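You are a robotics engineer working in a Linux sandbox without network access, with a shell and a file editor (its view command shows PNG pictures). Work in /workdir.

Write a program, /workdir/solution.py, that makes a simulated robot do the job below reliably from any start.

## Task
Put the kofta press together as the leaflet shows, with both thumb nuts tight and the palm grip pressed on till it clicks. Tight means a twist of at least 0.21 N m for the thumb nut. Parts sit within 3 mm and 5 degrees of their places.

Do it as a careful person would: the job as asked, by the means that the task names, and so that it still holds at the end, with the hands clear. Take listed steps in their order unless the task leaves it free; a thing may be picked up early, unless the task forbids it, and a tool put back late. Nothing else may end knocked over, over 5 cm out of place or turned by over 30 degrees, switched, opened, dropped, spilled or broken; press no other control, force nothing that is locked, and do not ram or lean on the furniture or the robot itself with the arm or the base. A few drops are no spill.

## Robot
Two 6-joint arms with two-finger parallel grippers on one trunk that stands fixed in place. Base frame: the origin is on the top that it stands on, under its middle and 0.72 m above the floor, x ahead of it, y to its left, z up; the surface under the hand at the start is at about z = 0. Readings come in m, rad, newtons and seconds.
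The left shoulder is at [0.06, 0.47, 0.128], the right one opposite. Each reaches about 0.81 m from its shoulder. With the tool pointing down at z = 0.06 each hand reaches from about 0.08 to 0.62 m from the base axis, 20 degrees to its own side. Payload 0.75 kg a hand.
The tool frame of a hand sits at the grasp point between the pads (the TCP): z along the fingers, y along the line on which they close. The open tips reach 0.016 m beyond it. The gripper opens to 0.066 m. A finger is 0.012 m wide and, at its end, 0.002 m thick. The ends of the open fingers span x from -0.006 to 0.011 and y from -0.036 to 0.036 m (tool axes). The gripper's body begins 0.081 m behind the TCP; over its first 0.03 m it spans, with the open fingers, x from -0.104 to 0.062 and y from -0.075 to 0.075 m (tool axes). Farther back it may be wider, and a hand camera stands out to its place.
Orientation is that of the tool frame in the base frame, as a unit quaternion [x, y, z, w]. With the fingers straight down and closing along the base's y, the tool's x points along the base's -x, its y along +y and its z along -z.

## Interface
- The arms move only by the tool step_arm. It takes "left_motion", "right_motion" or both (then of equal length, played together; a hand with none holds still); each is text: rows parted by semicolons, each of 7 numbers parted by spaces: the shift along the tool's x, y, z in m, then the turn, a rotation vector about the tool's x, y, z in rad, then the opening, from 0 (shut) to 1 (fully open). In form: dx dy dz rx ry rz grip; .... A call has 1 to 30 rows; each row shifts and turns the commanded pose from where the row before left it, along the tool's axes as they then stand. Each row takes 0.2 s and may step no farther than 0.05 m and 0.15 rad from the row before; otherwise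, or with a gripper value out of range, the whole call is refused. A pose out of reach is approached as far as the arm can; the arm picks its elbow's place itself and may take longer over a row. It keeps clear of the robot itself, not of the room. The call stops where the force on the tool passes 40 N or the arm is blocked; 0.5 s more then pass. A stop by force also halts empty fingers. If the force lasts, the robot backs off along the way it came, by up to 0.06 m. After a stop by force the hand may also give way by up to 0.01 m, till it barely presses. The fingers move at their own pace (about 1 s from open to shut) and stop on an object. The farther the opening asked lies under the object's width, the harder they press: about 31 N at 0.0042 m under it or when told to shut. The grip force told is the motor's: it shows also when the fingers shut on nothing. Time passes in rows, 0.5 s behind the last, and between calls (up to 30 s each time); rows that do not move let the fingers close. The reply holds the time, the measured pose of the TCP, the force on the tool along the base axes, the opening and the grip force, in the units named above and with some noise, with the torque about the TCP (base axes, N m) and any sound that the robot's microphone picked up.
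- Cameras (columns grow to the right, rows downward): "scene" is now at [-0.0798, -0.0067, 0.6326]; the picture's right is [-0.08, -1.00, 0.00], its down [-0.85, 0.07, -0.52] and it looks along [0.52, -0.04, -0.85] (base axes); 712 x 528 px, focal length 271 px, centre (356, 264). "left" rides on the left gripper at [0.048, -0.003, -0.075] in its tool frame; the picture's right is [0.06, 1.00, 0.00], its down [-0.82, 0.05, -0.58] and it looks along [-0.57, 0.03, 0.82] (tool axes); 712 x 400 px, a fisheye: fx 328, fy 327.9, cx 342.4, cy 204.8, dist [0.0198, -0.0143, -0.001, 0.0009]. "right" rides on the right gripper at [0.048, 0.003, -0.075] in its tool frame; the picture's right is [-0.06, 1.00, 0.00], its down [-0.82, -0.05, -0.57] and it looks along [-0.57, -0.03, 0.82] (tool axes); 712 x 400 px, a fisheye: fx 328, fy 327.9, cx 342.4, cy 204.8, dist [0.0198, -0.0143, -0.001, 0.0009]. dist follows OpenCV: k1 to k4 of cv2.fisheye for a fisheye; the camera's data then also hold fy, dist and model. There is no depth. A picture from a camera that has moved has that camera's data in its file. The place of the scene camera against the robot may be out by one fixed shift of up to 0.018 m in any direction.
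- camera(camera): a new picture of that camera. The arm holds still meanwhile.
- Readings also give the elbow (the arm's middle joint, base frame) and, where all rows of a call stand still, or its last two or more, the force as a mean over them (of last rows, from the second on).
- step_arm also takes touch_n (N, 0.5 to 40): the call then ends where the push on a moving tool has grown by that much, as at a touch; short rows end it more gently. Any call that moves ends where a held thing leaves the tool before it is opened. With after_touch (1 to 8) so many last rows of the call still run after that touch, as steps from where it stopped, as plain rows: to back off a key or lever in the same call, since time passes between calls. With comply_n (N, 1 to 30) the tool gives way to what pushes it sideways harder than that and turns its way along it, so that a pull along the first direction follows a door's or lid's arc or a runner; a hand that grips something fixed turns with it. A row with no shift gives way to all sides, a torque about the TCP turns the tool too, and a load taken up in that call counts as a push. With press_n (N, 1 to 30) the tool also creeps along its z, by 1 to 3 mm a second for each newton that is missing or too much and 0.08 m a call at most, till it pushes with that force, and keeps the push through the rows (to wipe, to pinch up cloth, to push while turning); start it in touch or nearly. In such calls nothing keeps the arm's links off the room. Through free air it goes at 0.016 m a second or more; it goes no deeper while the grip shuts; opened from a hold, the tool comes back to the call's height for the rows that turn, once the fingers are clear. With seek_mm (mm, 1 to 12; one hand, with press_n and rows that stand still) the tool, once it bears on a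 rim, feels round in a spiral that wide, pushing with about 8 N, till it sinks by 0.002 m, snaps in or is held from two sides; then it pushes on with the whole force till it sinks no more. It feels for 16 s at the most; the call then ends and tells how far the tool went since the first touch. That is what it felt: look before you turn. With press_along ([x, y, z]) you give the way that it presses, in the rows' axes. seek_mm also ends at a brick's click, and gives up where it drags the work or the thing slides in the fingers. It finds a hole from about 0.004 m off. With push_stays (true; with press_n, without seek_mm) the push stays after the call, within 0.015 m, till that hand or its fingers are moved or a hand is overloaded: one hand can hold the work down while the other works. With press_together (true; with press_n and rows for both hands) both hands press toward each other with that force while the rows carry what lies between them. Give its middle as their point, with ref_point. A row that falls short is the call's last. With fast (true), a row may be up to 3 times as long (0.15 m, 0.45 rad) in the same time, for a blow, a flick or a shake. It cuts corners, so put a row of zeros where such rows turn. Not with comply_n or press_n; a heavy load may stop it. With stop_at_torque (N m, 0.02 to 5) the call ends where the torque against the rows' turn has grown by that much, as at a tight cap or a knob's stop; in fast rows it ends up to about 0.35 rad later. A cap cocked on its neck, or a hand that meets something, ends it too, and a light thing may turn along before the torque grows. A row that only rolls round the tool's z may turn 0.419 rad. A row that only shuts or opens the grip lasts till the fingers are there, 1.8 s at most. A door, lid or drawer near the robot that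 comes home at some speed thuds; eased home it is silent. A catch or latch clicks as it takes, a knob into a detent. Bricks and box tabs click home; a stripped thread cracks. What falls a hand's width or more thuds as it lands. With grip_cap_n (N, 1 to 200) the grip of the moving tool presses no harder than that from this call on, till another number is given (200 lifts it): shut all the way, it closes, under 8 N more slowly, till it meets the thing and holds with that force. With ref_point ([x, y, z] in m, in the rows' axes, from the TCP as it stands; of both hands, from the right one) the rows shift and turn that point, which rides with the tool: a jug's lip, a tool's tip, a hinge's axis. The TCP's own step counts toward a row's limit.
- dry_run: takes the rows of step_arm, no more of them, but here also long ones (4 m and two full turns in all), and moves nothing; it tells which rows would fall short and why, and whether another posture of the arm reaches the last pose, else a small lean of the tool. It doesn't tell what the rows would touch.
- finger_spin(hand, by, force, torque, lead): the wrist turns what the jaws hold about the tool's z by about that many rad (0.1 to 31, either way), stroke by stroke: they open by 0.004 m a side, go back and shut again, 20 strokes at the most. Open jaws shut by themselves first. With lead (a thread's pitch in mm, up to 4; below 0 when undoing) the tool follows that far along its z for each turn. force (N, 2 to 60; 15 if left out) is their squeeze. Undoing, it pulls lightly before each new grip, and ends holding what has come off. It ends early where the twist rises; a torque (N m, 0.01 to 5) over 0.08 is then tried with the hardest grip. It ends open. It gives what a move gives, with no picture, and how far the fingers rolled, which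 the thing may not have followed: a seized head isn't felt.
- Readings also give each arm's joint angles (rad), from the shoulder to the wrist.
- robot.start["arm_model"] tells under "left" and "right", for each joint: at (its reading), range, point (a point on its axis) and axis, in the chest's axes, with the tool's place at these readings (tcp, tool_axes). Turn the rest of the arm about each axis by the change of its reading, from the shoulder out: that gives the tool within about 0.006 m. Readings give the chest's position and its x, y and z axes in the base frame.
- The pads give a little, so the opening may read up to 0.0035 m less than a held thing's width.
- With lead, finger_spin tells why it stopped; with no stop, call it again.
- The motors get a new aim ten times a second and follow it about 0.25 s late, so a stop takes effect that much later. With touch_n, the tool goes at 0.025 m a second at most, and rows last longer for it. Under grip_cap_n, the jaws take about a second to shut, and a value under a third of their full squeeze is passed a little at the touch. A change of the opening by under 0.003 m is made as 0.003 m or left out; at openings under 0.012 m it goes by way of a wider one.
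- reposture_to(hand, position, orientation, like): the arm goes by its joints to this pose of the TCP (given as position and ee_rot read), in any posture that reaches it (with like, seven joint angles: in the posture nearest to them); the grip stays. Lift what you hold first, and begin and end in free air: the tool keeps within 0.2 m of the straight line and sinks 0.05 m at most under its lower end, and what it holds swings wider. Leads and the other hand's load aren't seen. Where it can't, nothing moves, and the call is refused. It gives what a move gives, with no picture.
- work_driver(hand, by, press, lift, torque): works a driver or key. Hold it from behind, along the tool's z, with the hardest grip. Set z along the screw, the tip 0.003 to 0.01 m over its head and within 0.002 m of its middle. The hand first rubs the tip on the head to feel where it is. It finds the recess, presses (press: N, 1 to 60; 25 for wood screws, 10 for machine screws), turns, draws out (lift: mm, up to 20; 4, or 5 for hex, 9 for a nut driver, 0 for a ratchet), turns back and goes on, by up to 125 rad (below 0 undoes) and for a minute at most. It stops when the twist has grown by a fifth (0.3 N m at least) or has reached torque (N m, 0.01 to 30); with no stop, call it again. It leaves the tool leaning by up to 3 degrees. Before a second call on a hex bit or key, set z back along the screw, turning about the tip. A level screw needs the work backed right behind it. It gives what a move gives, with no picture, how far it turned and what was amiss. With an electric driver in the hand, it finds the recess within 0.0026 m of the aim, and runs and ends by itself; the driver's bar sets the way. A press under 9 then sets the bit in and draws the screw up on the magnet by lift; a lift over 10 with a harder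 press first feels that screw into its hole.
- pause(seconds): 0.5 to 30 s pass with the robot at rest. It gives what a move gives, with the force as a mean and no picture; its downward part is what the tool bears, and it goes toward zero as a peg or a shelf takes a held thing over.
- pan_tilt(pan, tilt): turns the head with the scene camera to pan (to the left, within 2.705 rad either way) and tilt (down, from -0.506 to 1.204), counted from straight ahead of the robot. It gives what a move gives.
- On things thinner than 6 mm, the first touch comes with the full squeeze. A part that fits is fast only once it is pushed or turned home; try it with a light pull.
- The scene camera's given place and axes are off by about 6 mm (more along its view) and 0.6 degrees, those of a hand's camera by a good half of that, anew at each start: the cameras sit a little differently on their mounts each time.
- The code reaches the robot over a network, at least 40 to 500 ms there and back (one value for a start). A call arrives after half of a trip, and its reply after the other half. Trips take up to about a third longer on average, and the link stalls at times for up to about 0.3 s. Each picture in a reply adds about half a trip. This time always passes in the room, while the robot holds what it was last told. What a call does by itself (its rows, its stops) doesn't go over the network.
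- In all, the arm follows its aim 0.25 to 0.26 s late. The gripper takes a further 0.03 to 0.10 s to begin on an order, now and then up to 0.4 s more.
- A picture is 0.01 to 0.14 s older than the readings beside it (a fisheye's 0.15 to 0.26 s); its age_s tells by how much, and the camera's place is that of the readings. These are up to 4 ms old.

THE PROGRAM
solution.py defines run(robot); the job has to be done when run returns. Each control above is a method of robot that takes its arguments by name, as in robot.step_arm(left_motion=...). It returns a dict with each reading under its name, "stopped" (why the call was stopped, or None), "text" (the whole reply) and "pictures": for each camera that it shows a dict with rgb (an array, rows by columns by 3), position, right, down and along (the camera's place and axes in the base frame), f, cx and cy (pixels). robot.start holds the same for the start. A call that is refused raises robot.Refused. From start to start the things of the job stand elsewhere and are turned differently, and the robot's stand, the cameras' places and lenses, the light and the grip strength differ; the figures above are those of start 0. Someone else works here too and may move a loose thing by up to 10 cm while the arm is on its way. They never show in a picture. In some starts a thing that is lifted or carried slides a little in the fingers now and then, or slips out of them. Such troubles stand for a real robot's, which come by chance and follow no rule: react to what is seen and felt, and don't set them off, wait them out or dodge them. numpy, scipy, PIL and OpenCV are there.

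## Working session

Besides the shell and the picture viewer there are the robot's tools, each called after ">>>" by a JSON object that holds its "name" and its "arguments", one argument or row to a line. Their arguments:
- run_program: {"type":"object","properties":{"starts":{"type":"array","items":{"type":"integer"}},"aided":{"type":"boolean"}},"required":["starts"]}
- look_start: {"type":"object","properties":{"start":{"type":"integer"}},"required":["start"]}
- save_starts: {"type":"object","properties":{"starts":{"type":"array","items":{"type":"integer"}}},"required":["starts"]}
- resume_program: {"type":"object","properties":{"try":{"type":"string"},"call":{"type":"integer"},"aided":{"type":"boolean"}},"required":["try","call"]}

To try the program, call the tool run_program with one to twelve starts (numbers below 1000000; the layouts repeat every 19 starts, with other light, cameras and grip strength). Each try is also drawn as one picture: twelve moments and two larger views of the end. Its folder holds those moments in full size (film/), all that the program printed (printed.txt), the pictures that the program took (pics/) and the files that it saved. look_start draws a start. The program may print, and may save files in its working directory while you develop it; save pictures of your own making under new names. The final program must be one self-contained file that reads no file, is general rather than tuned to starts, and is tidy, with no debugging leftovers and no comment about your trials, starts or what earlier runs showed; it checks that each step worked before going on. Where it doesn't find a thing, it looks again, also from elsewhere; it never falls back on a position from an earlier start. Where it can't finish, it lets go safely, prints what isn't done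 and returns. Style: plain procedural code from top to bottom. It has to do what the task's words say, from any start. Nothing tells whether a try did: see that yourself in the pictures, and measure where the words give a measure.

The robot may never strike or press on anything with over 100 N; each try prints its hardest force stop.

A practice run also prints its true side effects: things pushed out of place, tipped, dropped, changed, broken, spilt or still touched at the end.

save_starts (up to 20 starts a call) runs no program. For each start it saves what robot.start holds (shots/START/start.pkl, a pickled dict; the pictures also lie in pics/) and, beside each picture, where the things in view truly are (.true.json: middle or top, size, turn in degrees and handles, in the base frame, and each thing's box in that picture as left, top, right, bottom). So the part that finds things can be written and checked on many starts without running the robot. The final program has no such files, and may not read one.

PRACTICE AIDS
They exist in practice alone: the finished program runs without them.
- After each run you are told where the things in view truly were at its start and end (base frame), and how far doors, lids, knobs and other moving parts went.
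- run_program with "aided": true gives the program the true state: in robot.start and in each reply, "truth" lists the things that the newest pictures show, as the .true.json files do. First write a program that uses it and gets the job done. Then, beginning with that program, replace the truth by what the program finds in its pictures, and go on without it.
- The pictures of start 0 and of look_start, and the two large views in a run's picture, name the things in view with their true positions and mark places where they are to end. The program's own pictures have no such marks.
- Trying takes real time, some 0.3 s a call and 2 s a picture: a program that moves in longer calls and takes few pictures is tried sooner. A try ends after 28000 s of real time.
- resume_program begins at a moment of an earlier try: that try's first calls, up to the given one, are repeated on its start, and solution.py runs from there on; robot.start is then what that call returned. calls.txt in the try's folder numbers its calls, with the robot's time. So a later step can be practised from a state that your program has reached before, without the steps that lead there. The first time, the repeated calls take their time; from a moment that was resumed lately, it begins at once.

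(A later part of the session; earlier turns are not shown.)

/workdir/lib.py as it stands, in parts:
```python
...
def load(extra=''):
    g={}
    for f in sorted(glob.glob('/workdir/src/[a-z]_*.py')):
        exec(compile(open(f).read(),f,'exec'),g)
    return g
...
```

>>> {"name": "run_program", "arguments": {
  "starts": [39,40,43,51,52,44,49,50,53,54,55,56],
  "aided": true
}}

```text
start 39: the program ran to its end; ended at 2646 s after 1215 calls; force stops 0; side effects: none; picture: runs/024_start39/film.png
truly, at the start (base frame, m): press base middle [0.412, -0.152, 0.096], turned -174.0 degrees; drip cup middle [0.214, -0.02, 0.01], turned -141.0 degrees; leg sleeve middle [0.318, 0.143, 0.025], turned 138.0 degrees; leg sleeve middle [0.354, 0.084, 0.025], turned -133.0 degrees; ring cradle middle [0.376, 0.288, 0.02], turned -77.0 degrees; brass nozzle middle [0.203, 0.296, 0.035], turned -133.0 degrees; steel barrel middle [0.244, 0.084, 0.04], turned 171.0 degrees; piston middle [0.225, -0.281, 0.066], turned -179.0 degrees; barrel guide middle [0.441, -0.294, 0.009], turned -26.0 degrees; yoke bar middle [0.464, 0.308, 0.02], turned -77.0 degrees; thumb nut middle [0.225, -0.156, 0.007], turned 79.0 degrees; thumb nut middle [0.296, 0.023, 0.007], turned 87.0 degrees; palm grip middle [0.028, -0.24, 0.014], turned -34.0 degrees; wooden rest middle [0.415, 0.297, 0.008], turned -77.0 degrees; drying board middle [0.188, 0.288, 0.022], turned -120.0 degrees; leaflet middle [0.624, 0.28, 0.133], turned -89.0 degrees
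truly, at the end (base frame, m): press base middle [0.372, -0.166, 0.096], turned 179.0 degrees; drip cup middle [0.373, -0.166, 0.026], turned -180.0 degrees; leg sleeve middle [0.31, -0.165, 0.041], turned -22.0 degrees; leg sleeve middle [0.434, -0.167, 0.041], turned -138.0 degrees; ring cradle middle [0.372, -0.165, 0.07], turned 179.0 degrees; brass nozzle middle [0.372, -0.166, 0.068], turned 50.0 degrees; steel barrel middle [0.373, -0.165, 0.118], turned 125.0 degrees; piston middle [0.372, -0.166, 0.144], turned 178.0 degrees; barrel guide middle [0.373, -0.165, 0.159], turned -140.0 degrees; yoke bar middle [0.372, -0.166, 0.172], turned 178.0 degrees; thumb nut middle [0.434, -0.168, 0.182], turned -174.0 degrees; thumb nut middle [0.31, -0.165, 0.184], turned -118.0 degrees; palm grip middle [0.373, -0.165, 0.212], turned -94.0 degrees; drying board middle [0.188, 0.288, 0.022], turned -120.0 degrees
Trouble: the right arm was stopped on its way: TEST DROP
Trouble: the right arm was stopped on its way: stopped in row 5 (right hand): the held thing left the tool; the commanded pose is now the measured one
Trouble: the guide is not where it was
Trouble: the right arm was stopped on its way: TEST DROP
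Trouble: the left arm was stopped on its way: TEST DROP
Trouble: the right arm was stopped on its way: TEST DROP
The press is assembled.
cpu 350

start 40: the program ran to its end; ended at 2432 s after 1050 calls; force stops 0; side effects: none; picture: runs/024_start40/film.png
truly, at the start (base frame, m): press base middle [0.286, -0.105, 0.096], turned 93.0 degrees; drip cup middle [0.449, 0.084, 0.01], turned 179.0 degrees; leg sleeve middle [0.055, 0.202, 0.025], turned -92.0 degrees; leg sleeve middle [0.414, -0.034, 0.025], turned -115.0 degrees; ring cradle middle [0.256, 0.248, 0.02], turned -71.0 degrees; brass nozzle middle [0.358, 0.077, 0.022], turned 81.0 degrees; steel barrel middle [0.167, -0.128, 0.04], turned -152.0 degrees; piston middle [0.498, -0.068, 0.066], turned 67.0 degrees; barrel guide middle [0.148, -0.343, 0.009], turned 7.0 degrees; yoke bar middle [0.341, 0.277, 0.02], turned -71.0 degrees; thumb nut middle [0.283, 0.088, 0.007], turned 68.0 degrees; thumb nut middle [0.336, -0.283, 0.007], turned -177.0 degrees; palm grip middle [0.153, -0.265, 0.014], turned -104.0 degrees; wooden rest middle [0.294, 0.261, 0.008], turned -71.0 degrees; leaflet middle [0.616, 0.245, 0.133], turned -88.0 degrees; drying board middle [0.108, 0.232, 0.022], turned -76.0 degrees
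truly, at the end (base frame, m): press base middle [0.293, -0.106, 0.096], turned 97.0 degrees; drip cup middle [0.294, -0.106, 0.026], turned 125.0 degrees; leg sleeve middle [0.285, -0.044, 0.041], turned 111.0 degrees; leg sleeve middle [0.302, -0.167, 0.041], turned -60.0 degrees; ring cradle middle [0.293, -0.106, 0.07], turned -83.0 degrees; brass nozzle middle [0.294, -0.106, 0.068], turned -17.0 degrees; steel barrel middle [0.293, -0.107, 0.118], turned -166.0 degrees; piston middle [0.293, -0.106, 0.144], turned 88.0 degrees; barrel guide middle [0.293, -0.106, 0.159], turned -159.0 degrees; yoke bar middle [0.293, -0.106, 0.172], turned 97.0 degrees; thumb nut middle [0.286, -0.044, 0.182], turned 146.0 degrees; thumb nut middle [0.301, -0.167, 0.184], turned 108.0 degrees; palm grip middle [0.293, -0.105, 0.212], turned -129.0 degrees; wooden rest middle [0.294, 0.261, 0.008], turned -71.0 degrees
Trouble: the left arm was stopped on its way: TEST DROP
Trouble: the left arm was stopped: stopped in row 4 (left hand): the held thing left the tool; the commanded pose is now the measured one
Trouble: the right arm was stopped on its way: out of reach
Trouble: the right arm was stopped on its way: TEST DROP
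Trouble: the left arm was stopped on its way: TEST DROP
Trouble: the right arm was stopped on its way: out of reach
Trouble: the right arm was stopped on its way: out of reach
Trouble: the left arm was stopped on its way: TEST DROP
The press is assembled.
cpu 311

start 43: the program ran to its end; ended at 2295 s after 1136 calls; force stops 0; side effects: none; picture: runs/024_start43/film.png
truly, at the start (base frame, m): press base middle [0.415, 0.064, 0.096], turned -90.0 degrees; drip cup middle [0.487, -0.112, 0.01], turned -152.0 degrees; leg sleeve middle [0.469, 0.473, 0.025], turned -41.0 degrees; leg sleeve middle [0.289, -0.007, 0.025], turned 71.0 degrees; ring cradle middle [0.438, 0.326, 0.02], turned -89.0 degrees; brass nozzle middle [0.25, 0.171, 0.022], turned -62.0 degrees; steel barrel middle [0.567, -0.011, 0.04], turned 34.0 degrees; piston middle [0.612, -0.225, 0.066], turned 63.0 degrees; barrel guide middle [0.415, -0.295, 0.009], turned -116.0 degrees; yoke bar middle [0.528, 0.327, 0.02], turned -89.0 degrees; thumb nut middle [0.259, 0.046, 0.007], turned 152.0 degrees; thumb nut middle [0.426, -0.208, 0.007], turned 101.0 degrees; palm grip middle [0.191, -0.262, 0.014], turned -67.0 degrees; wooden rest middle [0.478, 0.327, 0.008], turned -89.0 degrees; drying board middle [0.325, 0.39, 0.022], turned -90.0 degrees; leaflet middle [0.697, 0.464, 0.133], turned -86.0 degrees
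truly, at the end (base frame, m): press base middle [0.371, 0.134, 0.096], turned -126.0 degrees; drip cup middle [0.371, 0.134, 0.026], turned -128.0 degrees; leg sleeve middle [0.408, 0.184, 0.041], turned -47.0 degrees; leg sleeve middle [0.335, 0.084, 0.041], turned 122.0 degrees; ring cradle middle [0.371, 0.134, 0.07], turned -126.0 degrees; brass nozzle middle [0.37, 0.133, 0.068], turned -84.0 degrees; steel barrel middle [0.371, 0.133, 0.118], turned -78.0 degrees; barrel guide middle [0.371, 0.133, 0.159], turned 67.0 degrees; yoke bar middle [0.371, 0.133, 0.172], turned 53.0 degrees; thumb nut middle [0.408, 0.184, 0.182], turned -76.0 degrees; thumb nut middle [0.335, 0.084, 0.184], turned -18.0 degrees; palm grip middle [0.37, 0.133, 0.212], turned -80.0 degrees; drying board middle [0.325, 0.39, 0.022], turned -90.0 degrees
Trouble: the left arm was stopped on its way: TEST DROP
Trouble: the right arm was stopped on its way: TEST DROP
Trouble: the right arm was stopped: stopped in row 5 (right hand): the held thing left the tool; the commanded pose is now the measured one
Trouble: the left arm was stopped on its way: TEST DROP
Trouble: the left arm was stopped: stopped in row 6 (left hand): the held thing left the tool; the commanded pose is now the measured one
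Trouble: the right arm was stopped on its way: TEST DROP
The press is assembled.
cpu 394

start 51: the program ran to its end; ended at 2338 s after 805 calls; force stops 0; side effects: press barrel on the floor; picture: runs/024_start51/film.png
truly, at the start (base frame, m): press base middle [0.347, -0.136, 0.096], turned 132.0 degrees; drip cup middle [0.232, -0.473, 0.01], turned 159.0 degrees; leg sleeve middle [0.263, 0.17, 0.009], turned -93.0 degrees; leg sleeve middle [0.321, 0.335, 0.009], turned 9.0 degrees; ring cradle middle [0.45, 0.192, 0.02], turned -76.0 degrees; brass nozzle middle [0.223, 0.134, 0.022], turned -93.0 degrees; steel barrel middle [0.264, -0.354, 0.04], turned 147.0 degrees; piston middle [0.471, -0.348, 0.066], turned 17.0 degrees; barrel guide middle [0.4, -0.574, 0.009], turned -134.0 degrees; yoke bar middle [0.537, 0.214, 0.02], turned -76.0 degrees; thumb nut middle [0.499, -0.225, 0.007], turned 105.0 degrees; thumb nut middle [0.522, -0.043, 0.007], turned -173.0 degrees; palm grip middle [0.619, -0.092, 0.014], turned 95.0 degrees; drying board middle [0.335, 0.185, 0.022], turned -88.0 degrees; wooden rest middle [0.489, 0.202, 0.008], turned -76.0 degrees; leaflet middle [0.713, 0.181, 0.133], turned -89.0 degrees
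truly, at the end (base frame, m): press base middle [0.347, -0.135, 0.096], turned 132.0 degrees; drip cup middle [0.348, -0.135, 0.026], turned 160.0 degrees; leg sleeve middle [0.389, -0.181, 0.041], turned 109.0 degrees; leg sleeve middle [0.305, -0.09, 0.041], turned -55.0 degrees; ring cradle middle [0.348, -0.136, 0.07], turned 132.0 degrees; brass nozzle middle [0.347, -0.136, 0.068], turned -84.0 degrees; steel barrel middle [-0.235, -0.114, -0.694], turned 93.0 degrees; piston middle [0.471, -0.348, 0.066], turned 17.0 degrees; barrel guide middle [0.4, -0.574, 0.009], turned -134.0 degrees; yoke bar middle [0.537, 0.214, 0.02], turned -76.0 degrees; thumb nut middle [0.499, -0.225, 0.007], turned 105.0 degrees; thumb nut middle [0.522, -0.043, 0.007], turned -173.0 degrees; palm grip middle [0.619, -0.092, 0.014], turned 95.0 degrees
Trouble: the left arm was stopped on its way: TEST DROP
Trouble: the left arm was stopped on its way: TEST DROP
Trouble: the right arm was stopped on its way: TEST DROP
Trouble: the right arm was stopped on its way: TEST DROP
Trouble: the barrel can't be found
Trouble: the barrel can't be found
Trouble: the barrel can't be found
Trouble: the barrel can't be found
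Trouble: the barrel can't be found
Not done: fitting the barrel, fitting the piston, fitting the guide, fitting the yoke, fitting the nut, fitting the nut 2, tightening the nuts, pressing on the palm grip
cpu 436

start 52: the program ran to its end; ended at 2644 s after 1379 calls; force stops 0; side effects: none; picture: runs/024_start52/film.png
truly, at the start (base frame, m): press base middle [0.373, 0.043, 0.096], turned 105.0 degrees; drip cup middle [0.216, -0.122, 0.01], turned 136.0 degrees; leg sleeve middle [0.412, 0.388, 0.025], turned -139.0 degrees; leg sleeve middle [0.108, 0.074, 0.037], turned 134.0 degrees; ring cradle middle [0.267, 0.248, 0.02], turned -98.0 degrees; brass nozzle middle [0.038, 0.221, 0.021], turned 87.0 degrees; steel barrel middle [0.531, -0.071, 0.04], turned 134.0 degrees; piston middle [0.194, -0.224, 0.066], turned 5.0 degrees; barrel guide middle [0.299, -0.388, 0.009], turned 101.0 degrees; yoke bar middle [0.356, 0.236, 0.02], turned -98.0 degrees; thumb nut middle [0.256, -0.315, 0.007], turned 127.0 degrees; thumb nut middle [0.157, 0.008, 0.007], turned -3.0 degrees; palm grip middle [0.481, -0.237, 0.014], turned 99.0 degrees; wooden rest middle [0.307, 0.243, 0.008], turned -98.0 degrees; leaflet middle [0.616, 0.218, 0.133], turned -94.0 degrees; drying board middle [0.102, 0.185, 0.022], turned -108.0 degrees
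truly, at the end (base frame, m): press base middle [0.348, -0.079, 0.096], turned 146.0 degrees; drip cup middle [0.348, -0.078, 0.026], turned 88.0 degrees; leg sleeve middle [0.297, -0.044, 0.041], turned 138.0 degrees; leg sleeve middle [0.399, -0.114, 0.041], turned 63.0 degrees; ring cradle middle [0.348, -0.078, 0.07], turned 145.0 degrees; brass nozzle middle [0.347, -0.078, 0.068], turned 88.0 degrees; steel barrel middle [0.348, -0.078, 0.118], turned 9.0 degrees; piston middle [0.348, -0.078, 0.144], turned 7.0 degrees; barrel guide middle [0.348, -0.078, 0.159], turned -115.0 degrees; yoke bar middle [0.347, -0.078, 0.172], turned 145.0 degrees; thumb nut middle [0.296, -0.044, 0.184], turned 42.0 degrees; thumb nut middle [0.399, -0.114, 0.182], turned 8.0 degrees; palm grip middle [0.347, -0.078, 0.212], turned 123.0 degrees
Trouble: the right arm was stopped on its way: TEST DROP
Trouble: the left arm was stopped on its way: TEST DROP
Trouble: the left arm was stopped on its way: TEST DROP
Trouble: the right arm was stopped on its way: out of reach
Trouble: the barrel is not where it was
Trouble: the right arm was stopped on its way: TEST DROP
Trouble: the right arm was stopped on its way: out of reach
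The press is assembled.
cpu 357

start 44: the program ran to its end; ended at 2221 s after 1046 calls; force stops 0; side effects: none; picture: runs/024_start44/film.png
truly, at the start (base frame, m): press base middle [0.545, 0.024, 0.096], turned 173.0 degrees; drip cup middle [0.242, -0.098, 0.01], turned 129.0 degrees; leg sleeve middle [0.362, 0.029, 0.025], turned 8.0 degrees; leg sleeve middle [0.595, 0.297, 0.025], turned -141.0 degrees; ring cradle middle [0.425, 0.292, 0.02], turned -88.0 degrees; brass nozzle middle [0.424, 0.448, 0.022], turned 4.0 degrees; steel barrel middle [0.263, 0.156, 0.04], turned 73.0 degrees; piston middle [0.431, -0.1, 0.066], turned -13.0 degrees; barrel guide middle [0.367, -0.249, 0.009], turned 162.0 degrees; yoke bar middle [0.515, 0.295, 0.02], turned -88.0 degrees; thumb nut middle [0.508, -0.248, 0.007], turned -78.0 degrees; thumb nut middle [0.44, -0.165, 0.007], turned -50.0 degrees; palm grip middle [0.304, 0.036, 0.014], turned -13.0 degrees; drying board middle [0.325, 0.34, 0.022], turned -90.0 degrees; wooden rest middle [0.465, 0.293, 0.008], turned -88.0 degrees; leaflet middle [0.727, 0.355, 0.133], turned -91.0 degrees
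truly, at the end (base frame, m): press base middle [0.316, 0.064, 0.096], turned -145.0 degrees; drip cup middle [0.316, 0.065, 0.026], turned 44.0 degrees; leg sleeve middle [0.265, 0.03, 0.041], turned 179.0 degrees; ring cradle middle [0.316, 0.065, 0.07], turned -146.0 degrees; brass nozzle middle [0.317, 0.065, 0.068], turned -105.0 degrees; steel barrel middle [0.316, 0.065, 0.118], turned 39.0 degrees; piston middle [0.316, 0.065, 0.144], turned -83.0 degrees; barrel guide middle [0.316, 0.065, 0.16], turned 7.0 degrees; yoke bar middle [0.316, 0.065, 0.172], turned 34.0 degrees; thumb nut middle [0.367, 0.1, 0.182], turned -47.0 degrees; thumb nut middle [0.265, 0.029, 0.186], turned -62.0 degrees; palm grip middle [0.036, 0.333, 0.017], turned 3.0 degrees; drying board middle [0.325, 0.34, 0.022], turned -90.0 degrees
Trouble: the grip has left the fingers
Trouble: the left arm was stopped on its way: TEST DROP
Trouble: the left arm was stopped on its way: TEST DROP
Trouble: the right arm was stopped on its way: TEST DROP
Trouble: the right arm was stopped on its way: TEST DROP
Trouble: the left arm was stopped: out of reach
Trouble: the left arm was stopped: out of reach
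Trouble: the left arm was stopped: out of reach
Trouble: the left arm was stopped: out of reach
Trouble: the left arm was stopped: out of reach
Trouble: the left arm was stopped: out of reach
Not done: pressing on the palm grip
cpu 291

start 49: the program ran to its end; ended at 4289 s after 1984 calls; force stops 0; side effects: press nut1 was dropped, not set down; press cradle was dropped, not set down; press nut0 was dropped, not set down; picture: runs/024_start49/film.png
truly, at the start (base frame, m): press base middle [0.265, -0.013, 0.096], turned 64.0 degrees; drip cup middle [0.49, -0.293, 0.01], turned 5.0 degrees; leg sleeve middle [0.09, 0.099, 0.025], turned -169.0 degrees; leg sleeve middle [0.4, 0.048, 0.025], turned -3.0 degrees; ring cradle middle [0.263, 0.267, 0.02], turned -92.0 degrees; brass nozzle middle [0.068, 0.2, 0.022], turned -147.0 degrees; steel barrel middle [0.24, -0.337, 0.04], turned 25.0 degrees; piston middle [0.023, -0.298, 0.066], turned -118.0 degrees; barrel guide middle [0.286, -0.528, 0.009], turned 82.0 degrees; yoke bar middle [0.352, 0.263, 0.02], turned -92.0 degrees; thumb nut middle [0.422, -0.205, 0.007], turned 22.0 degrees; thumb nut middle [0.431, -0.104, 0.007], turned -152.0 degrees; palm grip middle [0.209, -0.222, 0.014], turned 109.0 degrees; wooden rest middle [0.302, 0.265, 0.008], turned -92.0 degrees; leaflet middle [0.57, 0.284, 0.133], turned -87.0 degrees; drying board middle [0.131, 0.229, 0.022], turned -91.0 degrees
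truly, at the end (base frame, m): press base middle [0.265, -0.012, 0.096], turned 64.0 degrees; drip cup middle [0.265, -0.012, 0.026], turned 84.0 degrees; leg sleeve middle [0.238, -0.068, 0.041], turned -6.0 degrees; leg sleeve middle [0.292, 0.044, 0.041], turned -5.0 degrees; ring cradle middle [0.265, -0.012, 0.07], turned 64.0 degrees; brass nozzle middle [0.266, -0.013, 0.068], turned 52.0 degrees; steel barrel middle [0.266, -0.012, 0.118], turned -106.0 degrees; piston middle [0.265, -0.012, 0.144], turned -8.0 degrees; barrel guide middle [0.265, -0.012, 0.161], turned -80.0 degrees; yoke bar middle [0.265, -0.013, 0.175], turned 64.0 degrees; thumb nut middle [0.291, 0.043, 0.194], turned -19.0 degrees; thumb nut middle [0.237, -0.068, 0.179], turned 131.0 degrees; palm grip middle [0.209, -0.222, 0.014], turned 109.0 degrees; wooden rest middle [0.302, 0.266, 0.008], turned -92.0 degrees
Trouble: the base is not where it was
Trouble: the left arm was stopped on its way: TEST DROP
Trouble: the left arm was stopped: out of reach
Trouble: the right arm was stopped on its way: TEST DROP
Trouble: the right arm was stopped on its way: TEST DROP
Trouble: the right arm was stopped on its way: TEST DROP
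Trouble: the nuts don't get tight
Trouble: the nut 2 doesn't run down
Trouble: the nut 2 doesn't run down
Trouble: the nut 2 doesn't run down
Trouble: the nut 2 doesn't run down
Trouble: the nut 2 doesn't run down
Not done: tightening the nuts, pressing on the palm grip
cpu 449

start 50: the program ran to its end; ended at 339 s after 108 calls; force stops 0; side effects: none; picture: runs/024_start50/film.png
truly, at the start (base frame, m): press base middle [0.298, 0.121, 0.096], turned 102.0 degrees; drip cup middle [0.671, 0.031, 0.01], turned 133.0 degrees; leg sleeve middle [0.254, 0.395, 0.025], turned 93.0 degrees; leg sleeve middle [0.417, 0.279, 0.009], turned 85.0 degrees; ring cradle middle [0.447, 0.394, 0.02], turned -85.0 degrees; brass nozzle middle [0.283, 0.52, 0.022], turned -148.0 degrees; steel barrel middle [0.371, -0.079, 0.04], turned 69.0 degrees; piston middle [0.275, -0.223, 0.066], turned -101.0 degrees; barrel guide middle [0.417, -0.23, 0.009], turned -51.0 degrees; yoke bar middle [0.537, 0.401, 0.02], turned -85.0 degrees; thumb nut middle [0.531, 0.079, 0.007], turned 98.0 degrees; thumb nut middle [0.463, -0.008, 0.007], turned -43.0 degrees; palm grip middle [0.512, -0.125, 0.014], turned -3.0 degrees; drying board middle [0.336, 0.384, 0.022], turned -90.0 degrees; wooden rest middle [0.487, 0.397, 0.008], turned -85.0 degrees
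truly, at the end (base frame, m): press base middle [0.298, 0.121, 0.096], turned 102.0 degrees; drip cup middle [0.671, 0.031, 0.01], turned 133.0 degrees; leg sleeve middle [0.254, 0.395, 0.025], turned 93.0 degrees; leg sleeve middle [0.417, 0.279, 0.009], turned 85.0 degrees; ring cradle middle [0.447, 0.394, 0.02], turned -85.0 degrees; brass nozzle middle [0.283, 0.52, 0.022], turned -148.0 degrees; steel barrel middle [0.371, -0.079, 0.04], turned 69.0 degrees; piston middle [0.275, -0.223, 0.066], turned -101.0 degrees; barrel guide middle [0.417, -0.23, 0.009], turned -51.0 degrees; yoke bar middle [0.537, 0.401, 0.02], turned -85.0 degrees; thumb nut middle [0.531, 0.079, 0.007], turned 98.0 degrees; thumb nut middle [0.463, -0.008, 0.007], turned -43.0 degrees; palm grip middle [0.512, -0.125, 0.014], turned -3.0 degrees; drying board middle [0.336, 0.384, 0.022], turned -90.0 degrees; wooden rest middle [0.487, 0.397, 0.008], turned -85.0 degrees
Trouble: no hand can take the cup
Trouble: no hand can take the cup
Trouble: no hand can take the cup
Trouble: no hand can take the cup
Trouble: no hand can take the cup
Trouble: no hand can take the cup
Not done: fitting the cup, fitting the sleeve, fitting the sleeve 2, fitting the cradle, fitting the nozzle, fitting the barrel, fitting the piston, fitting the guide, fitting the yoke, fitting the nut, fitting the nut 2, tightening the nuts, pressing on the palm grip
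cpu 61

start 53: the program ran to its end; ended at 2414 s after 1094 calls; force stops 0; side effects: press piston was dropped, not set down; press nut1 was dropped, not set down; press cradle was dropped, not set down; picture: runs/024_start53/film.png
truly, at the start (base frame, m): press base middle [0.298, 0.022, 0.096], turned 74.0 degrees; drip cup middle [0.506, -0.14, 0.01], turned -5.0 degrees; leg sleeve middle [0.149, 0.153, 0.025], turned 2.0 degrees; leg sleeve middle [0.188, 0.007, 0.025], turned -1.0 degrees; ring cradle middle [0.339, 0.229, 0.02], turned -77.0 degrees; brass nozzle middle [0.125, 0.267, 0.022], turned 27.0 degrees; steel barrel middle [0.123, -0.005, 0.04], turned -72.0 degrees; piston middle [0.396, -0.392, 0.066], turned 71.0 degrees; barrel guide middle [0.229, -0.398, 0.009], turned -49.0 degrees; yoke bar middle [0.427, 0.249, 0.02], turned -77.0 degrees; thumb nut middle [0.087, -0.226, 0.007], turned 156.0 degrees; thumb nut middle [0.373, -0.133, 0.007], turned -169.0 degrees; palm grip middle [0.181, -0.168, 0.014], turned -39.0 degrees; wooden rest middle [0.378, 0.238, 0.008], turned -77.0 degrees; drying board middle [0.225, 0.29, 0.022], turned -90.0 degrees; leaflet middle [0.615, 0.334, 0.133], turned -84.0 degrees
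truly, at the end (base frame, m): press base middle [0.277, 0.039, 0.096], turned 91.0 degrees; drip cup middle [0.277, 0.039, 0.026], turned 41.0 degrees; leg sleeve middle [0.276, 0.101, 0.041], turned -168.0 degrees; leg sleeve middle [0.278, -0.023, 0.041], turned 50.0 degrees; ring cradle middle [0.277, 0.039, 0.07], turned -89.0 degrees; brass nozzle middle [0.276, 0.038, 0.068], turned -72.0 degrees; steel barrel middle [0.277, 0.039, 0.118], turned -47.0 degrees; piston middle [0.277, 0.038, 0.144], turned 100.0 degrees; barrel guide middle [0.277, 0.039, 0.159], turned -123.0 degrees; yoke bar middle [0.276, 0.038, 0.172], turned -89.0 degrees; thumb nut middle [0.276, 0.101, 0.182], turned 126.0 degrees; thumb nut middle [0.278, -0.023, 0.183], turned 107.0 degrees; palm grip middle [0.277, 0.038, 0.212], turned -26.0 degrees; drying board middle [0.225, 0.29, 0.022], turned -90.0 degrees
Trouble: the left arm was stopped on its way: TEST DROP
Trouble: the right arm was stopped on its way: TEST DROP
Trouble: no free way for the right arm
Trouble: the right arm was stopped on its way: TEST DROP
Trouble: the right arm was stopped on its way: TEST DROP
The press is assembled.
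cpu 307

start 54: the program ran to its end; ended at 2759 s after 1116 calls; force stops 0; side effects: none; picture: runs/024_start54/film.png
truly, at the start (base frame, m): press base middle [0.149, -0.126, 0.096], turned -167.0 degrees; drip cup middle [0.326, -0.166, 0.01], turned 7.0 degrees; leg sleeve middle [0.129, 0.101, 0.025], turned -50.0 degrees; leg sleeve middle [0.374, 0.033, 0.025], turned -32.0 degrees; ring cradle middle [0.281, 0.193, 0.02], turned -94.0 degrees; brass nozzle middle [0.263, 0.38, 0.022], turned -161.0 degrees; steel barrel middle [0.451, 0.044, 0.04], turned -171.0 degrees; piston middle [0.297, -0.069, 0.066], turned 48.0 degrees; barrel guide middle [0.053, -0.3, 0.009], turned 141.0 degrees; yoke bar middle [0.371, 0.186, 0.02], turned -94.0 degrees; thumb nut middle [0.223, -0.307, 0.007], turned 54.0 degrees; thumb nut middle [0.37, -0.319, 0.007], turned 48.0 degrees; palm grip middle [0.362, -0.388, 0.014], turned -34.0 degrees; wooden rest middle [0.321, 0.19, 0.008], turned -94.0 degrees; drying board middle [0.175, 0.24, 0.022], turned -90.0 degrees; leaflet middle [0.561, 0.313, 0.133], turned -89.0 degrees
truly, at the end (base frame, m): press base middle [0.15, -0.126, 0.096], turned -168.0 degrees; drip cup middle [0.15, -0.126, 0.026], turned 21.0 degrees; leg sleeve middle [0.21, -0.112, 0.041], turned -93.0 degrees; leg sleeve middle [0.089, -0.139, 0.041], turned 173.0 degrees; ring cradle middle [0.149, -0.126, 0.07], turned -168.0 degrees; brass nozzle middle [0.149, -0.126, 0.068], turned -68.0 degrees; steel barrel middle [0.149, -0.126, 0.118], turned -50.0 degrees; piston middle [0.149, -0.126, 0.144], turned 17.0 degrees; barrel guide middle [0.149, -0.126, 0.159], turned 84.0 degrees; yoke bar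 middle [0.149, -0.126, 0.172], turned 12.0 degrees; thumb nut middle [0.089, -0.139, 0.184], turned 73.0 degrees; thumb nut middle [0.21, -0.113, 0.182], turned 101.0 degrees; palm grip middle [0.149, -0.126, 0.212], turned 95.0 degrees; leaflet middle [0.561, 0.313, 0.133], turned -89.0 degrees
Trouble: the base is not where it was
Trouble: the right arm was stopped on its way: TEST DROP
Trouble: the right arm was stopped on its way: TEST DROP
Trouble: the guide is not where it was
Trouble: the right arm was stopped on its way: TEST DROP
Trouble: the right arm was stopped: stopped in row 5 (right hand): the held thing left the tool; the commanded pose is now the measured one
Trouble: the right arm was stopped on its way: TEST DROP
The press is assembled.
cpu 317

start 55: the program ran to its end; ended at 3037 s after 1380 calls; force stops 0; side effects: none; picture: runs/024_start55/film.png
truly, at the start (base frame, m): press base middle [0.322, 0.093, 0.096], turned -2.0 degrees; drip cup middle [0.323, -0.436, 0.01], turned -9.0 degrees; leg sleeve middle [0.528, 0.079, 0.025], turned 69.0 degrees; leg sleeve middle [0.562, -0.007, 0.025], turned -170.0 degrees; ring cradle middle [0.417, 0.267, 0.02], turned -79.0 degrees; brass nozzle middle [0.199, 0.287, 0.022], turned -74.0 degrees; steel barrel middle [0.518, -0.206, 0.04], turned 161.0 degrees; piston middle [0.34, -0.265, 0.066], turned -3.0 degrees; barrel guide middle [0.494, -0.098, 0.009], turned -105.0 degrees; yoke bar middle [0.505, 0.285, 0.02], turned -79.0 degrees; thumb nut middle [0.368, -0.336, 0.007], turned 174.0 degrees; thumb nut middle [0.382, -0.02, 0.007], turned -19.0 degrees; palm grip middle [0.422, -0.42, 0.014], turned 13.0 degrees; wooden rest middle [0.456, 0.275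, 0.008], turned -79.0 degrees; drying board middle [0.264, 0.308, 0.022], turned -88.0 degrees; leaflet middle [0.701, 0.22, 0.133], turned -88.0 degrees
truly, at the end (base frame, m): press base middle [0.322, 0.092, 0.096], turned -1.0 degrees; drip cup middle [0.322, 0.092, 0.026], turned -155.0 degrees; leg sleeve middle [0.26, 0.093, 0.041], turned -113.0 degrees; ring cradle middle [0.322, 0.092, 0.07], turned 179.0 degrees; brass nozzle middle [0.322, 0.092, 0.068], turned 12.0 degrees; steel barrel middle [0.322, 0.092, 0.118], turned 145.0 degrees; barrel guide middle [0.321, 0.092, 0.159], turned 14.0 degrees; yoke bar middle [0.321, 0.092, 0.172], turned -1.0 degrees; thumb nut middle [0.384, 0.091, 0.182], turned 77.0 degrees; thumb nut middle [0.26, 0.093, 0.184], turned -116.0 degrees; palm grip middle [0.321, 0.092, 0.212], turned -77.0 degrees; drying board middle [0.264, 0.308, 0.022], turned -88.0 degrees
Trouble: the right arm was stopped on its way: TEST DROP
Trouble: the left arm was stopped on its way: TEST DROP
Trouble: the right arm was stopped on its way: TEST DROP
Trouble: the right arm was stopped on its way: TEST DROP
Trouble: the grip doesn't go in
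Trouble: the grip doesn't go in
Trouble: the grip can't be made out in the fingers
Trouble: the left arm was stopped: stopped in row 2 (left hand): the held thing left the tool; the commanded pose is now the measured one
The press is assembled.
cpu 339

start 56: the program ran to its end; ended at 2641 s after 1269 calls; force stops 0; side effects: press piston was dropped, not set down; press barrel was dropped, not set down; press cradle was dropped, not set down; picture: runs/024_start56/film.png
truly, at the start (base frame, m): press base middle [0.578, -0.051, 0.096], turned 2.0 degrees; drip cup middle [0.376, -0.133, 0.01], turned -3.0 degrees; leg sleeve middle [0.179, 0.253, 0.025], turned 173.0 degrees; leg sleeve middle [0.35, -0.041, 0.025], turned 114.0 degrees; ring cradle middle [0.402, 0.215, 0.02], turned -87.0 degrees; brass nozzle middle [0.181, 0.078, 0.022], turned 19.0 degrees; steel barrel middle [0.364, 0.051, 0.04], turned 45.0 degrees; piston middle [0.283, -0.053, 0.066], turned 163.0 degrees; barrel guide middle [0.294, -0.171, 0.009], turned 40.0 degrees; yoke bar middle [0.492, 0.219, 0.02], turned -87.0 degrees; thumb nut middle [0.206, -0.371, 0.007], turned 90.0 degrees; thumb nut middle [0.446, -0.295, 0.007], turned 128.0 degrees; palm grip middle [0.157, -0.2, 0.014], turned 109.0 degrees; drying board middle [0.275, 0.24, 0.022], turned -90.0 degrees; wooden rest middle [0.442, 0.217, 0.008], turned -87.0 degrees; leaflet middle [0.648, 0.275, 0.133], turned -94.0 degrees
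truly, at the end (base frame, m): press base middle [0.451, -0.28, 0.096], turned 56.0 degrees; drip cup middle [0.452, -0.28, 0.026], turned -37.0 degrees; leg sleeve middle [0.416, -0.331, 0.041], turned -132.0 degrees; leg sleeve middle [0.486, -0.228, 0.041], turned 29.0 degrees; ring cradle middle [0.452, -0.279, 0.07], turned 55.0 degrees; brass nozzle middle [0.451, -0.279, 0.068], turned -30.0 degrees; steel barrel middle [0.452, -0.279, 0.118], turned 150.0 degrees; piston middle [0.452, -0.279, 0.144], turned 104.0 degrees; barrel guide middle [0.451, -0.279, 0.159], turned 8.0 degrees; yoke bar middle [0.452, -0.279, 0.172], turned -125.0 degrees; thumb nut middle [0.417, -0.331, 0.184], turned 25.0 degrees; thumb nut middle [0.486, -0.228, 0.182], turned 169.0 degrees; palm grip middle [0.452, -0.279, 0.212], turned 59.0 degrees
Trouble: the left arm was stopped on its way: TEST DROP
Trouble: the right arm was stopped on its way: stopped in row 5 (right hand): the held thing left the tool; the commanded pose is now the measured one
Trouble: the right arm was stopped on its way: TEST DROP
Trouble: the left arm was stopped on its way: stopped in row 6 (left hand): the held thing left the tool; the commanded pose is now the measured one
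Trouble: the right arm was stopped on its way: TEST DROP
Trouble: the right arm was stopped on its way: stopped in row 7 (right hand): the held thing left the tool; the commanded pose is now the measured one
Trouble: the right arm was stopped on its way: TEST DROP
The press is assembled.
cpu 464
```

```bash
cd /workdir; for s in 49 53 56 52 39; do echo s$s $(grep -m1 DROPS runs/024_start$s/log.txt); grep "TEST DROP at" runs/024_start$s/log.txt | tr '\n' ';'; echo; done; cat lw.sh; tail -30 runs/024_start50/log.txt | cut -c1-220
```

```text
s49 0 DROPS ['nut 2', 'nut', 'guide', 'cradle']
 273   TEST DROP at [0.3 0.2 0.2]; 528   TEST DROP at [ 0.4 -0.3  0.2]; 642   TEST DROP at [ 0.2 -0.1  0.2]; 700   TEST DROP at [0.3 0.  0.3];
s53 0 DROPS ['guide', 'piston', 'cradle', 'nut']
 255   TEST DROP at [0.4 0.2 0.2]; 415   TEST DROP at [ 0.3 -0.1  0.3]; 559   TEST DROP at [ 0.3 -0.2  0.2]; 707   TEST DROP at [ 0.3 -0.   0.2];
s56 0 DROPS ['cradle', 'barrel', 'nut', 'piston']
 296   TEST DROP at [0.3 0.2 0.3]; 482   TEST DROP at [ 0.3 -0.2  0.3]; 590   TEST DROP at [ 0.3 -0.2  0.3]; 835   TEST DROP at [ 0.3 -0.3  0.1];
s52 0 DROPS ['sleeve', 'nozzle', 'cup', 'nut 2']
 106   TEST DROP at [ 0.2 -0.2  0.2]; 172   TEST DROP at [0.4 0.3 0.1]; 411   TEST DROP at [0.  0.2 0.3]; 802   TEST DROP at [ 0.2 -0.   0.3];
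s39 0 DROPS ['grip', 'yoke', 'cup', 'guide']
  98   TEST DROP at [ 0.2 -0.   0.2]; 533   TEST DROP at [ 0.3 -0.2  0.3]; 630   TEST DROP at [0.3 0.1 0.1];1156    TEST DROP at [ 0.2 -0.2  0.2];
#!/bin/bash
# lw.sh run from to [grep-v] : log lines by call number, short
f=/workdir/runs/$1/log.txt
awk -v a=$2 -v b=$3 '$1+0>=a && $1+0<=b' $f | grep -Ev "${4:-XXXX}" | sed 's/  */ /g; s/\[ /[/g; s/ \]/]/g; s/ t0\/0//g; s/ trim \[[^]]*\]//; s/steer //; s/miss //; s/-0\. /0 /g; s/\. / /g; s/\.\]/]/g; s/; base:\([0-9.]*\) e[^;]*;/; base:\1/' | cut -c1-${5:-150}
  85  TROUBLE no hand can take the cup
  85 RECOVER 
  87  REVIEW_TABLE 
  89   travel left [270. 560. 340.] tilt 10 miss [ 1.  -4.1 -1.6]
  90 pic 29 scene base:0.87 e[-1 -7 0] t0/0;
  90 ASSEMBLE cup
  90  LOCATE cup
  92   travel left [552.2  96.6 144.3] tilt 20 miss [ 0.2 -1.   4.1]
  93  pic 30 left cup:0.94 e[ -4 -14  0] t0/0; cup:0.94 e[ -4 -14  0] t0/0;
  93  SHOVE cup
  93   TROUBLE no hand can take the cup
  93  TROUBLE no hand can take the cup
  93 RECOVER 
  95  steer z=180.8 miss [-0.3 -0.4  1.  -0.3 -0.1  0.1] trim [  6 -13  16  -2 -12   6] F [-9  6 -3]
  96  REVIEW_TABLE 
  98   travel left [270. 560. 340.] tilt 10 miss [ 0.  -2.6 -1.1]
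  99 pic 31 scene base:0.88 e[-1 -7 0] t0/0;
  99 ASSEMBLE cup
  99  LOCATE cup
 101   travel left [552.3  96.5 144.3] tilt 20 miss [1.4 0.4 3.4]
 102  pic 32 left cup:0.93 e[ -4 -14  0] t0/0; cup:0.93 e[ -4 -14  0] t0/0;
 102  SHOVE cup
 102   TROUBLE no hand can take the cup
 102  TROUBLE no hand can take the cup
 102 RECOVER 
 104  steer z=180.6 miss [-0.7 -0.1  2.9 -0.2 -0.3  0.1] trim [  5 -12  15  -3 -12   5] F [-6  6 -3]
 105  REVIEW_TABLE 
 107   travel left [270. 560. 340.] tilt 10 miss [-0.8 -3.  -1.3]
 108 pic 33 scene base:0.87 e[-1 -7 0] t0/0;
 108 END cpu 61.315342989 real 425.4582407474518
```

```bash
cd /workdir && cat src/f_paths.py; sed -n '/^def joints/,$p' src/a_geometry.py
```

```text
# ---------------------------------------------------------------- keeping clear

# Balls (x, y, z, radius) that fill a finger, y counted from its pad, and the rest of the hand.
FINGER_BALLS = np.array([(x, y, z, r) for xs, y, z, r in (
    ((0.5, 7.5), 1, 14.5, 1.5), ((-1, 4, 8), 2.7, 8, 2.7), ((-3, 8.5), 5, 0, 4), ((-5, 2, 9), 7.5, -9, 5.5),
    ((-7, 9), 10.5, -19, 7.5), ((-9, 10), 13.5, -31, 9.5), ((-13, 13), 18, -45, 13), ((-13, 13), 22, -62, 16))
    for x in xs]) * MM
BODY_BALLS = np.array(
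    [(x, y, -94, 15) for x in (-10, 10) for y in range(-62, 63, 20)] + [(48, 0, -78, 19), (38, 0, -100, 18)]
    + [(-82, 0, -117, 30), (-50, 0, -125, 22), (-15, 0, -120, 32), (-8, 0, -160, 34), (0, 0, -200, 36)]) * MM
HEAD_PIECES = [tube(55, 0, 0, 25, x=10), block(110, 110, 560, 700, x=-70)] + [
    tube(35, 0, z, z + 150, x=-0.2 * z) for z in range(0, 600, 150)]
FOOT_PIECES = [tube(115, 0, 0, 30), tube(80, 0, 0, 160)]
POLE_BALLS = np.array([(5, 0, 0, 64)] + [(-0.27 * z, 0, z, 32) for z in range(40, 400, 25)]) * MM
FOOT_BALLS = np.array([(90 * np.cos(k / 4), 90 * np.sin(k / 4), 5, 20) for k in range(25)]
                      + [(0, 0, 20, 80), (0, 0, 90, 65), (-150, 0, 20, 75)]) * MM


def reachable(hand, T, slack=0.0):
    """The joint angles for T if the arm works well there, or no more than slack from where it does; else None."""
    q = joints(hand, T)
    return q if (q > EASY_RANGE[:, 0] - slack).all() and (q < EASY_RANGE[:, 1] + slack).all() else None


def part_balls(kind):
    balls = []
    for piece in SHAPES[kind]:
        r = max(piece.half.min(), 5 * MM)
        if piece.profile is None:
            xs, ys = (np.linspace(r - h, h - r, int(h / r) + 1) for h in piece.half[:2])
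            spots = np.array(list(itertools.product(xs, ys)))
        else:
            r = min(r, 8 * MM)
            angles = np.arange(10 if piece.half[0] > 1.5 * r else 1) * np.pi / 5
            spots = np.c_[np.cos(angles), np.sin(angles)] * (piece.half[0] - r) * (len(angles) > 1)
        reach = max(0.0, piece.half[2] - r)
        for z in np.linspace(-reach, reach, int(reach / r) + 2):
            balls += [(*(piece.centre + (x, y, z)), r) for x, y in spots]
    return np.array(balls)


def carried(balls, T):
    return np.c_[apply(T, balls[:, :3]), balls[:, 3]]


def hand_balls(opening, load=None):
    """The balls that fill the hand, and the part that it holds (load: its name), in the tool frame."""
    finger = FINGER_BALLS + [0, opening / 2, 0, 0]
    parts = [carried(part_balls(W.things[load].kind), local_pose(load, W.x))] if load else []
    return np.vstack([finger, finger * [1, -1, 1, 1], BODY_BALLS] + parts)


def arm_balls(hand, q, balls):
    elbow, wrist, tool = links(hand, q)
    forearm = np.c_[np.linspace(elbow[:3, 3], wrist[:3, 3], 7), np.full(7, 0.038)]
    return np.vstack([carried(balls, tool), forearm])


def obstacles(without=()):
    """The poses and kinds of all things that are not in a hand."""
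    return [(pose_of(name), thing.kind) for name, thing in W.things.items()
            if name not in without and thing.holder not in SIDE]


def gaps(balls, things):
    """How far each ball is from the nearest of the things (a tenth of a metre at most)."""
    out = np.full(balls.shape[:-1], 0.1)
    for T, kind in things:
        local = apply(inverse(T), balls[..., :3])
        for piece in SHAPES[kind]:
            near = ((local - piece.centre) ** 2).sum(-1) < (np.linalg.norm(piece.half) + 0.08) ** 2
            if near.any():
                out[near] = np.minimum(out[near], piece_distance(piece, local[near]) - balls[..., 3][near])
    return out


def fixed_gaps(balls):
    """How far each ball is from the head's pole and the arms' feet."""
    feet = [piece_distance(piece, balls[..., :3] - shoulder(hand) * [1, 1, 0]) for hand in SIDE for piece in FOOT_PIECES]
    return np.min(feet + [piece_distance(piece, balls[..., :3]) for piece in HEAD_PIECES], 0) - balls[..., 3]


def room(hand, qs, balls, things):
    """The free room round the arm at each of the joint angles qs."""
    balls = np.array([arm_balls(hand, q, balls) for q in qs])
    over_unknown = balls[..., 2] - balls[..., 3] - W.unknown_height
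    return np.min([gaps(balls, things), fixed_gaps(balls) - 0.01, over_unknown + 0.005], 0).min(1)


def other_hand(hand):
    return "left" if hand == "right" else "right"


def outward(hand, point):
    """The direction, seen from above, from a shoulder to a point."""
    return np.arctan2(point[1] - shoulder(hand)[1], point[0] - shoulder(hand)[0])


def joint_path(stops):
    path = []
    for a, b in zip(stops, stops[1:]):
        count = int(np.abs((b - a) * [0.55, 0.55, 0.5, 0.25, 0.25, 0.2]).max() / 0.02) + 1
        path += list(np.linspace(a, b, count + 1)[1:])
    return path


def follow(hand, path):
    """Leads an arm through true postures, and learns its trim from how it ends."""
    arm = W.arm[hand]
    qs = [joints(hand, arm.read)] + [joints(hand, as_read(hand, links(hand, q)[2])) for q in path]
    leads = [FRICTION * np.clip((b - a) / 0.002, -1, 1) for a, b in zip(qs, qs[1:])]
    stopped = send(hand, [links(hand, q + lead + arm.trim / 2)[2] for q, lead in zip(qs[1:], leads)], rest=2)
    if stopped:
        raise Trouble(f"the {hand} arm was stopped on its way: {stopped}")
    arm.goal = qs[-1]
    arm.trim = arm.trim / 2 + 0.7 * (arm.goal - joints(hand, arm.read)).clip(-0.015, 0.015)


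def travel(hand, goal):
    """Takes the tool through free air to the true pose goal."""
    arm, things = W.arm[hand], obstacles()
    balls = hand_balls(max(arm.opening, arm.grip), arm.held)
    start, end = joints(hand, tool_pose(hand)), joints(hand, goal)
    ends = [links(hand, q)[2] for q in (start, end)]
    ends_room = room(hand, [start, end], balls, things)

    def raised(T):
        inward = unit((shoulder(hand) - T[:3, 3]) * [1, 1, 0])
        return [[]] + [[joints(hand, moved(T, inward * back + UP * up)).clip(*(EASY_RANGE + [-0.08, 0.08]).T)]
                       for up in (0.04, 0.09, 0.15, 0.22, 0.3) for back in (0.0, 0.05, 0.12, 0.2)]

    def is_clear(stops, margin):
        path = joint_path(stops)
        spots = np.array([links(hand, q)[2][:3, 3] for q in path])
        needed = np.min([np.minimum(margin, free - 2 * MM + 0.2 * np.linalg.norm(spots - T[:3, 3], axis=1))
                         for T, free in zip(ends, ends_room)], 0)
        return all((room(hand, path[k::3], balls, things) > needed[k::3]).all() for k in range(min(3, len(path))))

    routes = sorted(([start, *a, *b, end] for a in raised(ends[0]) for b in raised(ends[1])),
                    key=lambda stops: np.abs(np.diff(stops, axis=0)[:, :3]).sum() + 0.1 * len(stops))
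    for margin in (0.045, 0.025, 0.012, 0.004):
        legs = {}
        for stops in routes:
            for a, b in zip(stops, stops[1:]):
                key = a.tobytes() + b.tobytes()
                if key not in legs:
                    legs[key] = is_clear([a, b], margin)
                if not legs[key]:
                    break
            else:
                return follow(hand, joint_path(stops))
    raise Trouble(f"no free way for the {hand} arm")


def park(hand):
    spot = shift(0.27, 0.56 * SIDE[hand], 0.34)
    if np.linalg.norm(tool_pose(hand)[:3, 3] - spot[:3, 3]) > 0.04:
        travel(hand, spot @ pointing(outward(hand, spot[:3, 3]), 10 * DEG))


def looking_at(hand, point, distance, yaw, tilt):
    """The tool pose that shows a point just above the middle of the hand camera's picture."""
    T = pointing(yaw, tilt)
    return moved(T, point - apply(T @ nominal_mount(hand), [0, -0.12 * distance, distance]))




def visit(hands, point, distances, angles, without=()):
    """Takes a picture of a point from the first free viewpoint among the angles (yaw, tilt). None if there is none."""
    for (yaw, tilt), hand, distance in itertools.product(angles, hands, distances):
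        T = looking_at(hand, point, distance, outward(hand, point) + yaw * DEG, tilt * DEG)
        q, eye = reachable(hand, T), (T @ nominal_mount(hand))[:3, 3]
        if q is not None and room(hand, [q], hand_balls(FULL_OPENING), obstacles())[0] > 0.04 and (
                not hidden(eye, point[None], solids(without))[0]):
            park(other_hand(hand))
            W.arm[hand].grip = FULL_OPENING
            travel(hand, T)
            return picture(hand)
    return None
```

```bash
cd /workdir && ls shots | wc -l; ls shots/12; grep -n "EASY_RANGE =" -A3 src/*.py; sed -n '/^def links/,/^def true/p' src/c_estimate.py src/a_geometry.py | head -80; python - <<'E'
import json,glob,numpy as np
out=[]
for f in glob.glob('shots/*/pics/*scene*.true.json'):
    s=int(f.split('/')[1]); T=json.load(open(f)); T=T if isinstance(T,list) else T['things']
    for t in T:
        if t['name'] in('leaflet','wooden rest','drying board'): continue
        c=t['centre']; out.append((round(np.hypot(c[0]-.06,abs(c[1])-.47),3),s,s%19,t['name'],c))
for o in sorted(out)[::-1][:14]: print(o)
E
```

```text
19
pics
start.pkl
src/c_estimate.py:5:EASY_RANGE = np.array([[-2.9, 2.9], [-1.68, 1.09], [0.5, 2.7], [-2.9, 2.9], [0.25, 2.06], [-2.9, 2.9]])
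src/c_estimate.py-6-
src/c_estimate.py-7-
src/c_estimate.py-8-def shoulder(hand):
def links(hand, q):
    """The poses of the elbow, the wrist and the tool at the joint angles q."""
    s = -SIDE[hand]
    elbow = shift(*shoulder(hand)) @ turn("z", s * q[0]) @ turn("y", q[1]) @ shift(*UPPER_ARM)
    wrist = elbow @ turn("y", q[2] - np.pi / 2) @ shift(FOREARM) @ turn("x", s * q[3])
    return elbow, wrist, wrist @ turn("y", q[4]) @ turn("x", s * q[5]) @ shift(HAND) @ turn("y", np.pi / 2)


def joints(hand, T):
    """The joint angles that give the tool pose T, or that stretch the arm toward it."""
    wrist = T[:3, 3] - HAND * T[:3, 2] - shoulder(hand)
    upper = np.linalg.norm(UPPER_ARM)
    d = min(max(np.linalg.norm(wrist), 0.02), upper + FOREARM - 1e-9)
    yaw = np.arctan2(wrist[1], wrist[0])
    rise = np.arctan2(wrist[2], np.hypot(*wrist[:2])) + np.arccos((upper ** 2 + d ** 2 - FOREARM ** 2) / (2 * upper * d))
    pitch = np.pi - np.arccos((upper ** 2 + FOREARM ** 2 - d ** 2) / (2 * upper * FOREARM)) - rise
    q1 = np.arctan2(UPPER_ARM[2], UPPER_ARM[0]) - rise
    M = (turn("z", yaw) @ turn("y", pitch)).T @ T @ turn("y", -np.pi / 2)
    s = -SIDE[hand]
    return np.array([s * yaw, q1, pitch - q1 + np.pi / 2, s * np.arctan2(M[1, 0], -M[2, 0]),
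                     np.arccos(np.clip(M[0, 0], -1, 1)), s * np.arctan2(M[0, 1], M[0, 2])])


def nominal_mount(hand):
    s = SIDE[hand]
    along = unit(np.array([-0.5735, 0.0345 * s, 0.8185]))
    down = unit(np.cross(along, [0.06 * s, 0.998, 0]))
    T = shift(0.048, -0.003 * s, -0.0745)
    T[:3, :3] = np.stack([np.cross(down, along), down, along], 1)
    return T


# ---------------------------------------------------------------- the estimate

ARM_SPREAD = np.r_[[0.025, 0.015, 0.015, 0.05, 0.05, 0.07], [6 * MM] * 3, 0.006, 0.006, 0.01, 0.01]
MOUNT_SPREAD = np.r_[[3 * MM] * 3, [0.25 * DEG] * 3]
WOBBLE_SPREAD = np.r_[[0.8 * MM] * 3, [0.15 * DEG] * 3]


def new_unknown(name, spread):
    """Starts the named errors afresh at zero, with the given spread."""
    if name not in W.slot:
        W.slot[name] = np.arange(len(spread)) + len(W.x)
        W.x, W.P = np.pad(W.x, (0, len(spread))), np.pad(W.P, (0, len(spread)))
    i = W.slot[name]
    W.x[i], W.P[i], W.P[:, i] = 0, 0, 0
    W.P[i, i] = np.square(spread)


def index_of(unknowns):
    return np.unique(np.concatenate([W.slot[name] for name in unknowns]))


def loosen(name, spread):
    i = W.slot[name]
    W.P[i, i] += np.square(spread)


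def true_tool(hand, q, x):
(np.float64(0.752), 12, 12, 'drip cup', [0.671, 0.031, 0.01])
(np.float64(0.698), 4, 4, 'drip cup', [0.622, -0.056, 0.01])
(np.float64(0.696), 7, 7, 'thumb nut', [0.615, -0.05, 0.007])
(np.float64(0.692), 10, 10, 'leg sleeve', [0.597, -0.034, 0.025])
(np.float64(0.684), 5, 5, 'steel barrel', [0.567, -0.011, 0.04])
(np.float64(0.683), 17, 17, 'leg sleeve', [0.562, -0.007, 0.025])
(np.float64(0.675), 13, 13, 'palm grip', [0.619, -0.092, 0.014])
(np.float64(0.666), 18, 18, 'press base', [0.578, -0.051, 0.096])
(np.float64(0.659), 6, 6, 'press base', [0.545, 0.024, 0.096])
(np.float64(0.64), 9, 9, 'thumb nut', [0.581, -0.098, 0.007])
(np.float64(0.631), 3, 3, 'drip cup', [0.605, -0.152, 0.01])
(np.float64(0.63), 9, 9, 'palm grip', [0.628, -0.197, 0.014])
(np.float64(0.629), 13, 13, 'thumb nut', [0.522, -0.043, 0.007])
(np.float64(0.623), 10, 10, 'steel barrel', [0.58, -0.126, 0.04])
```

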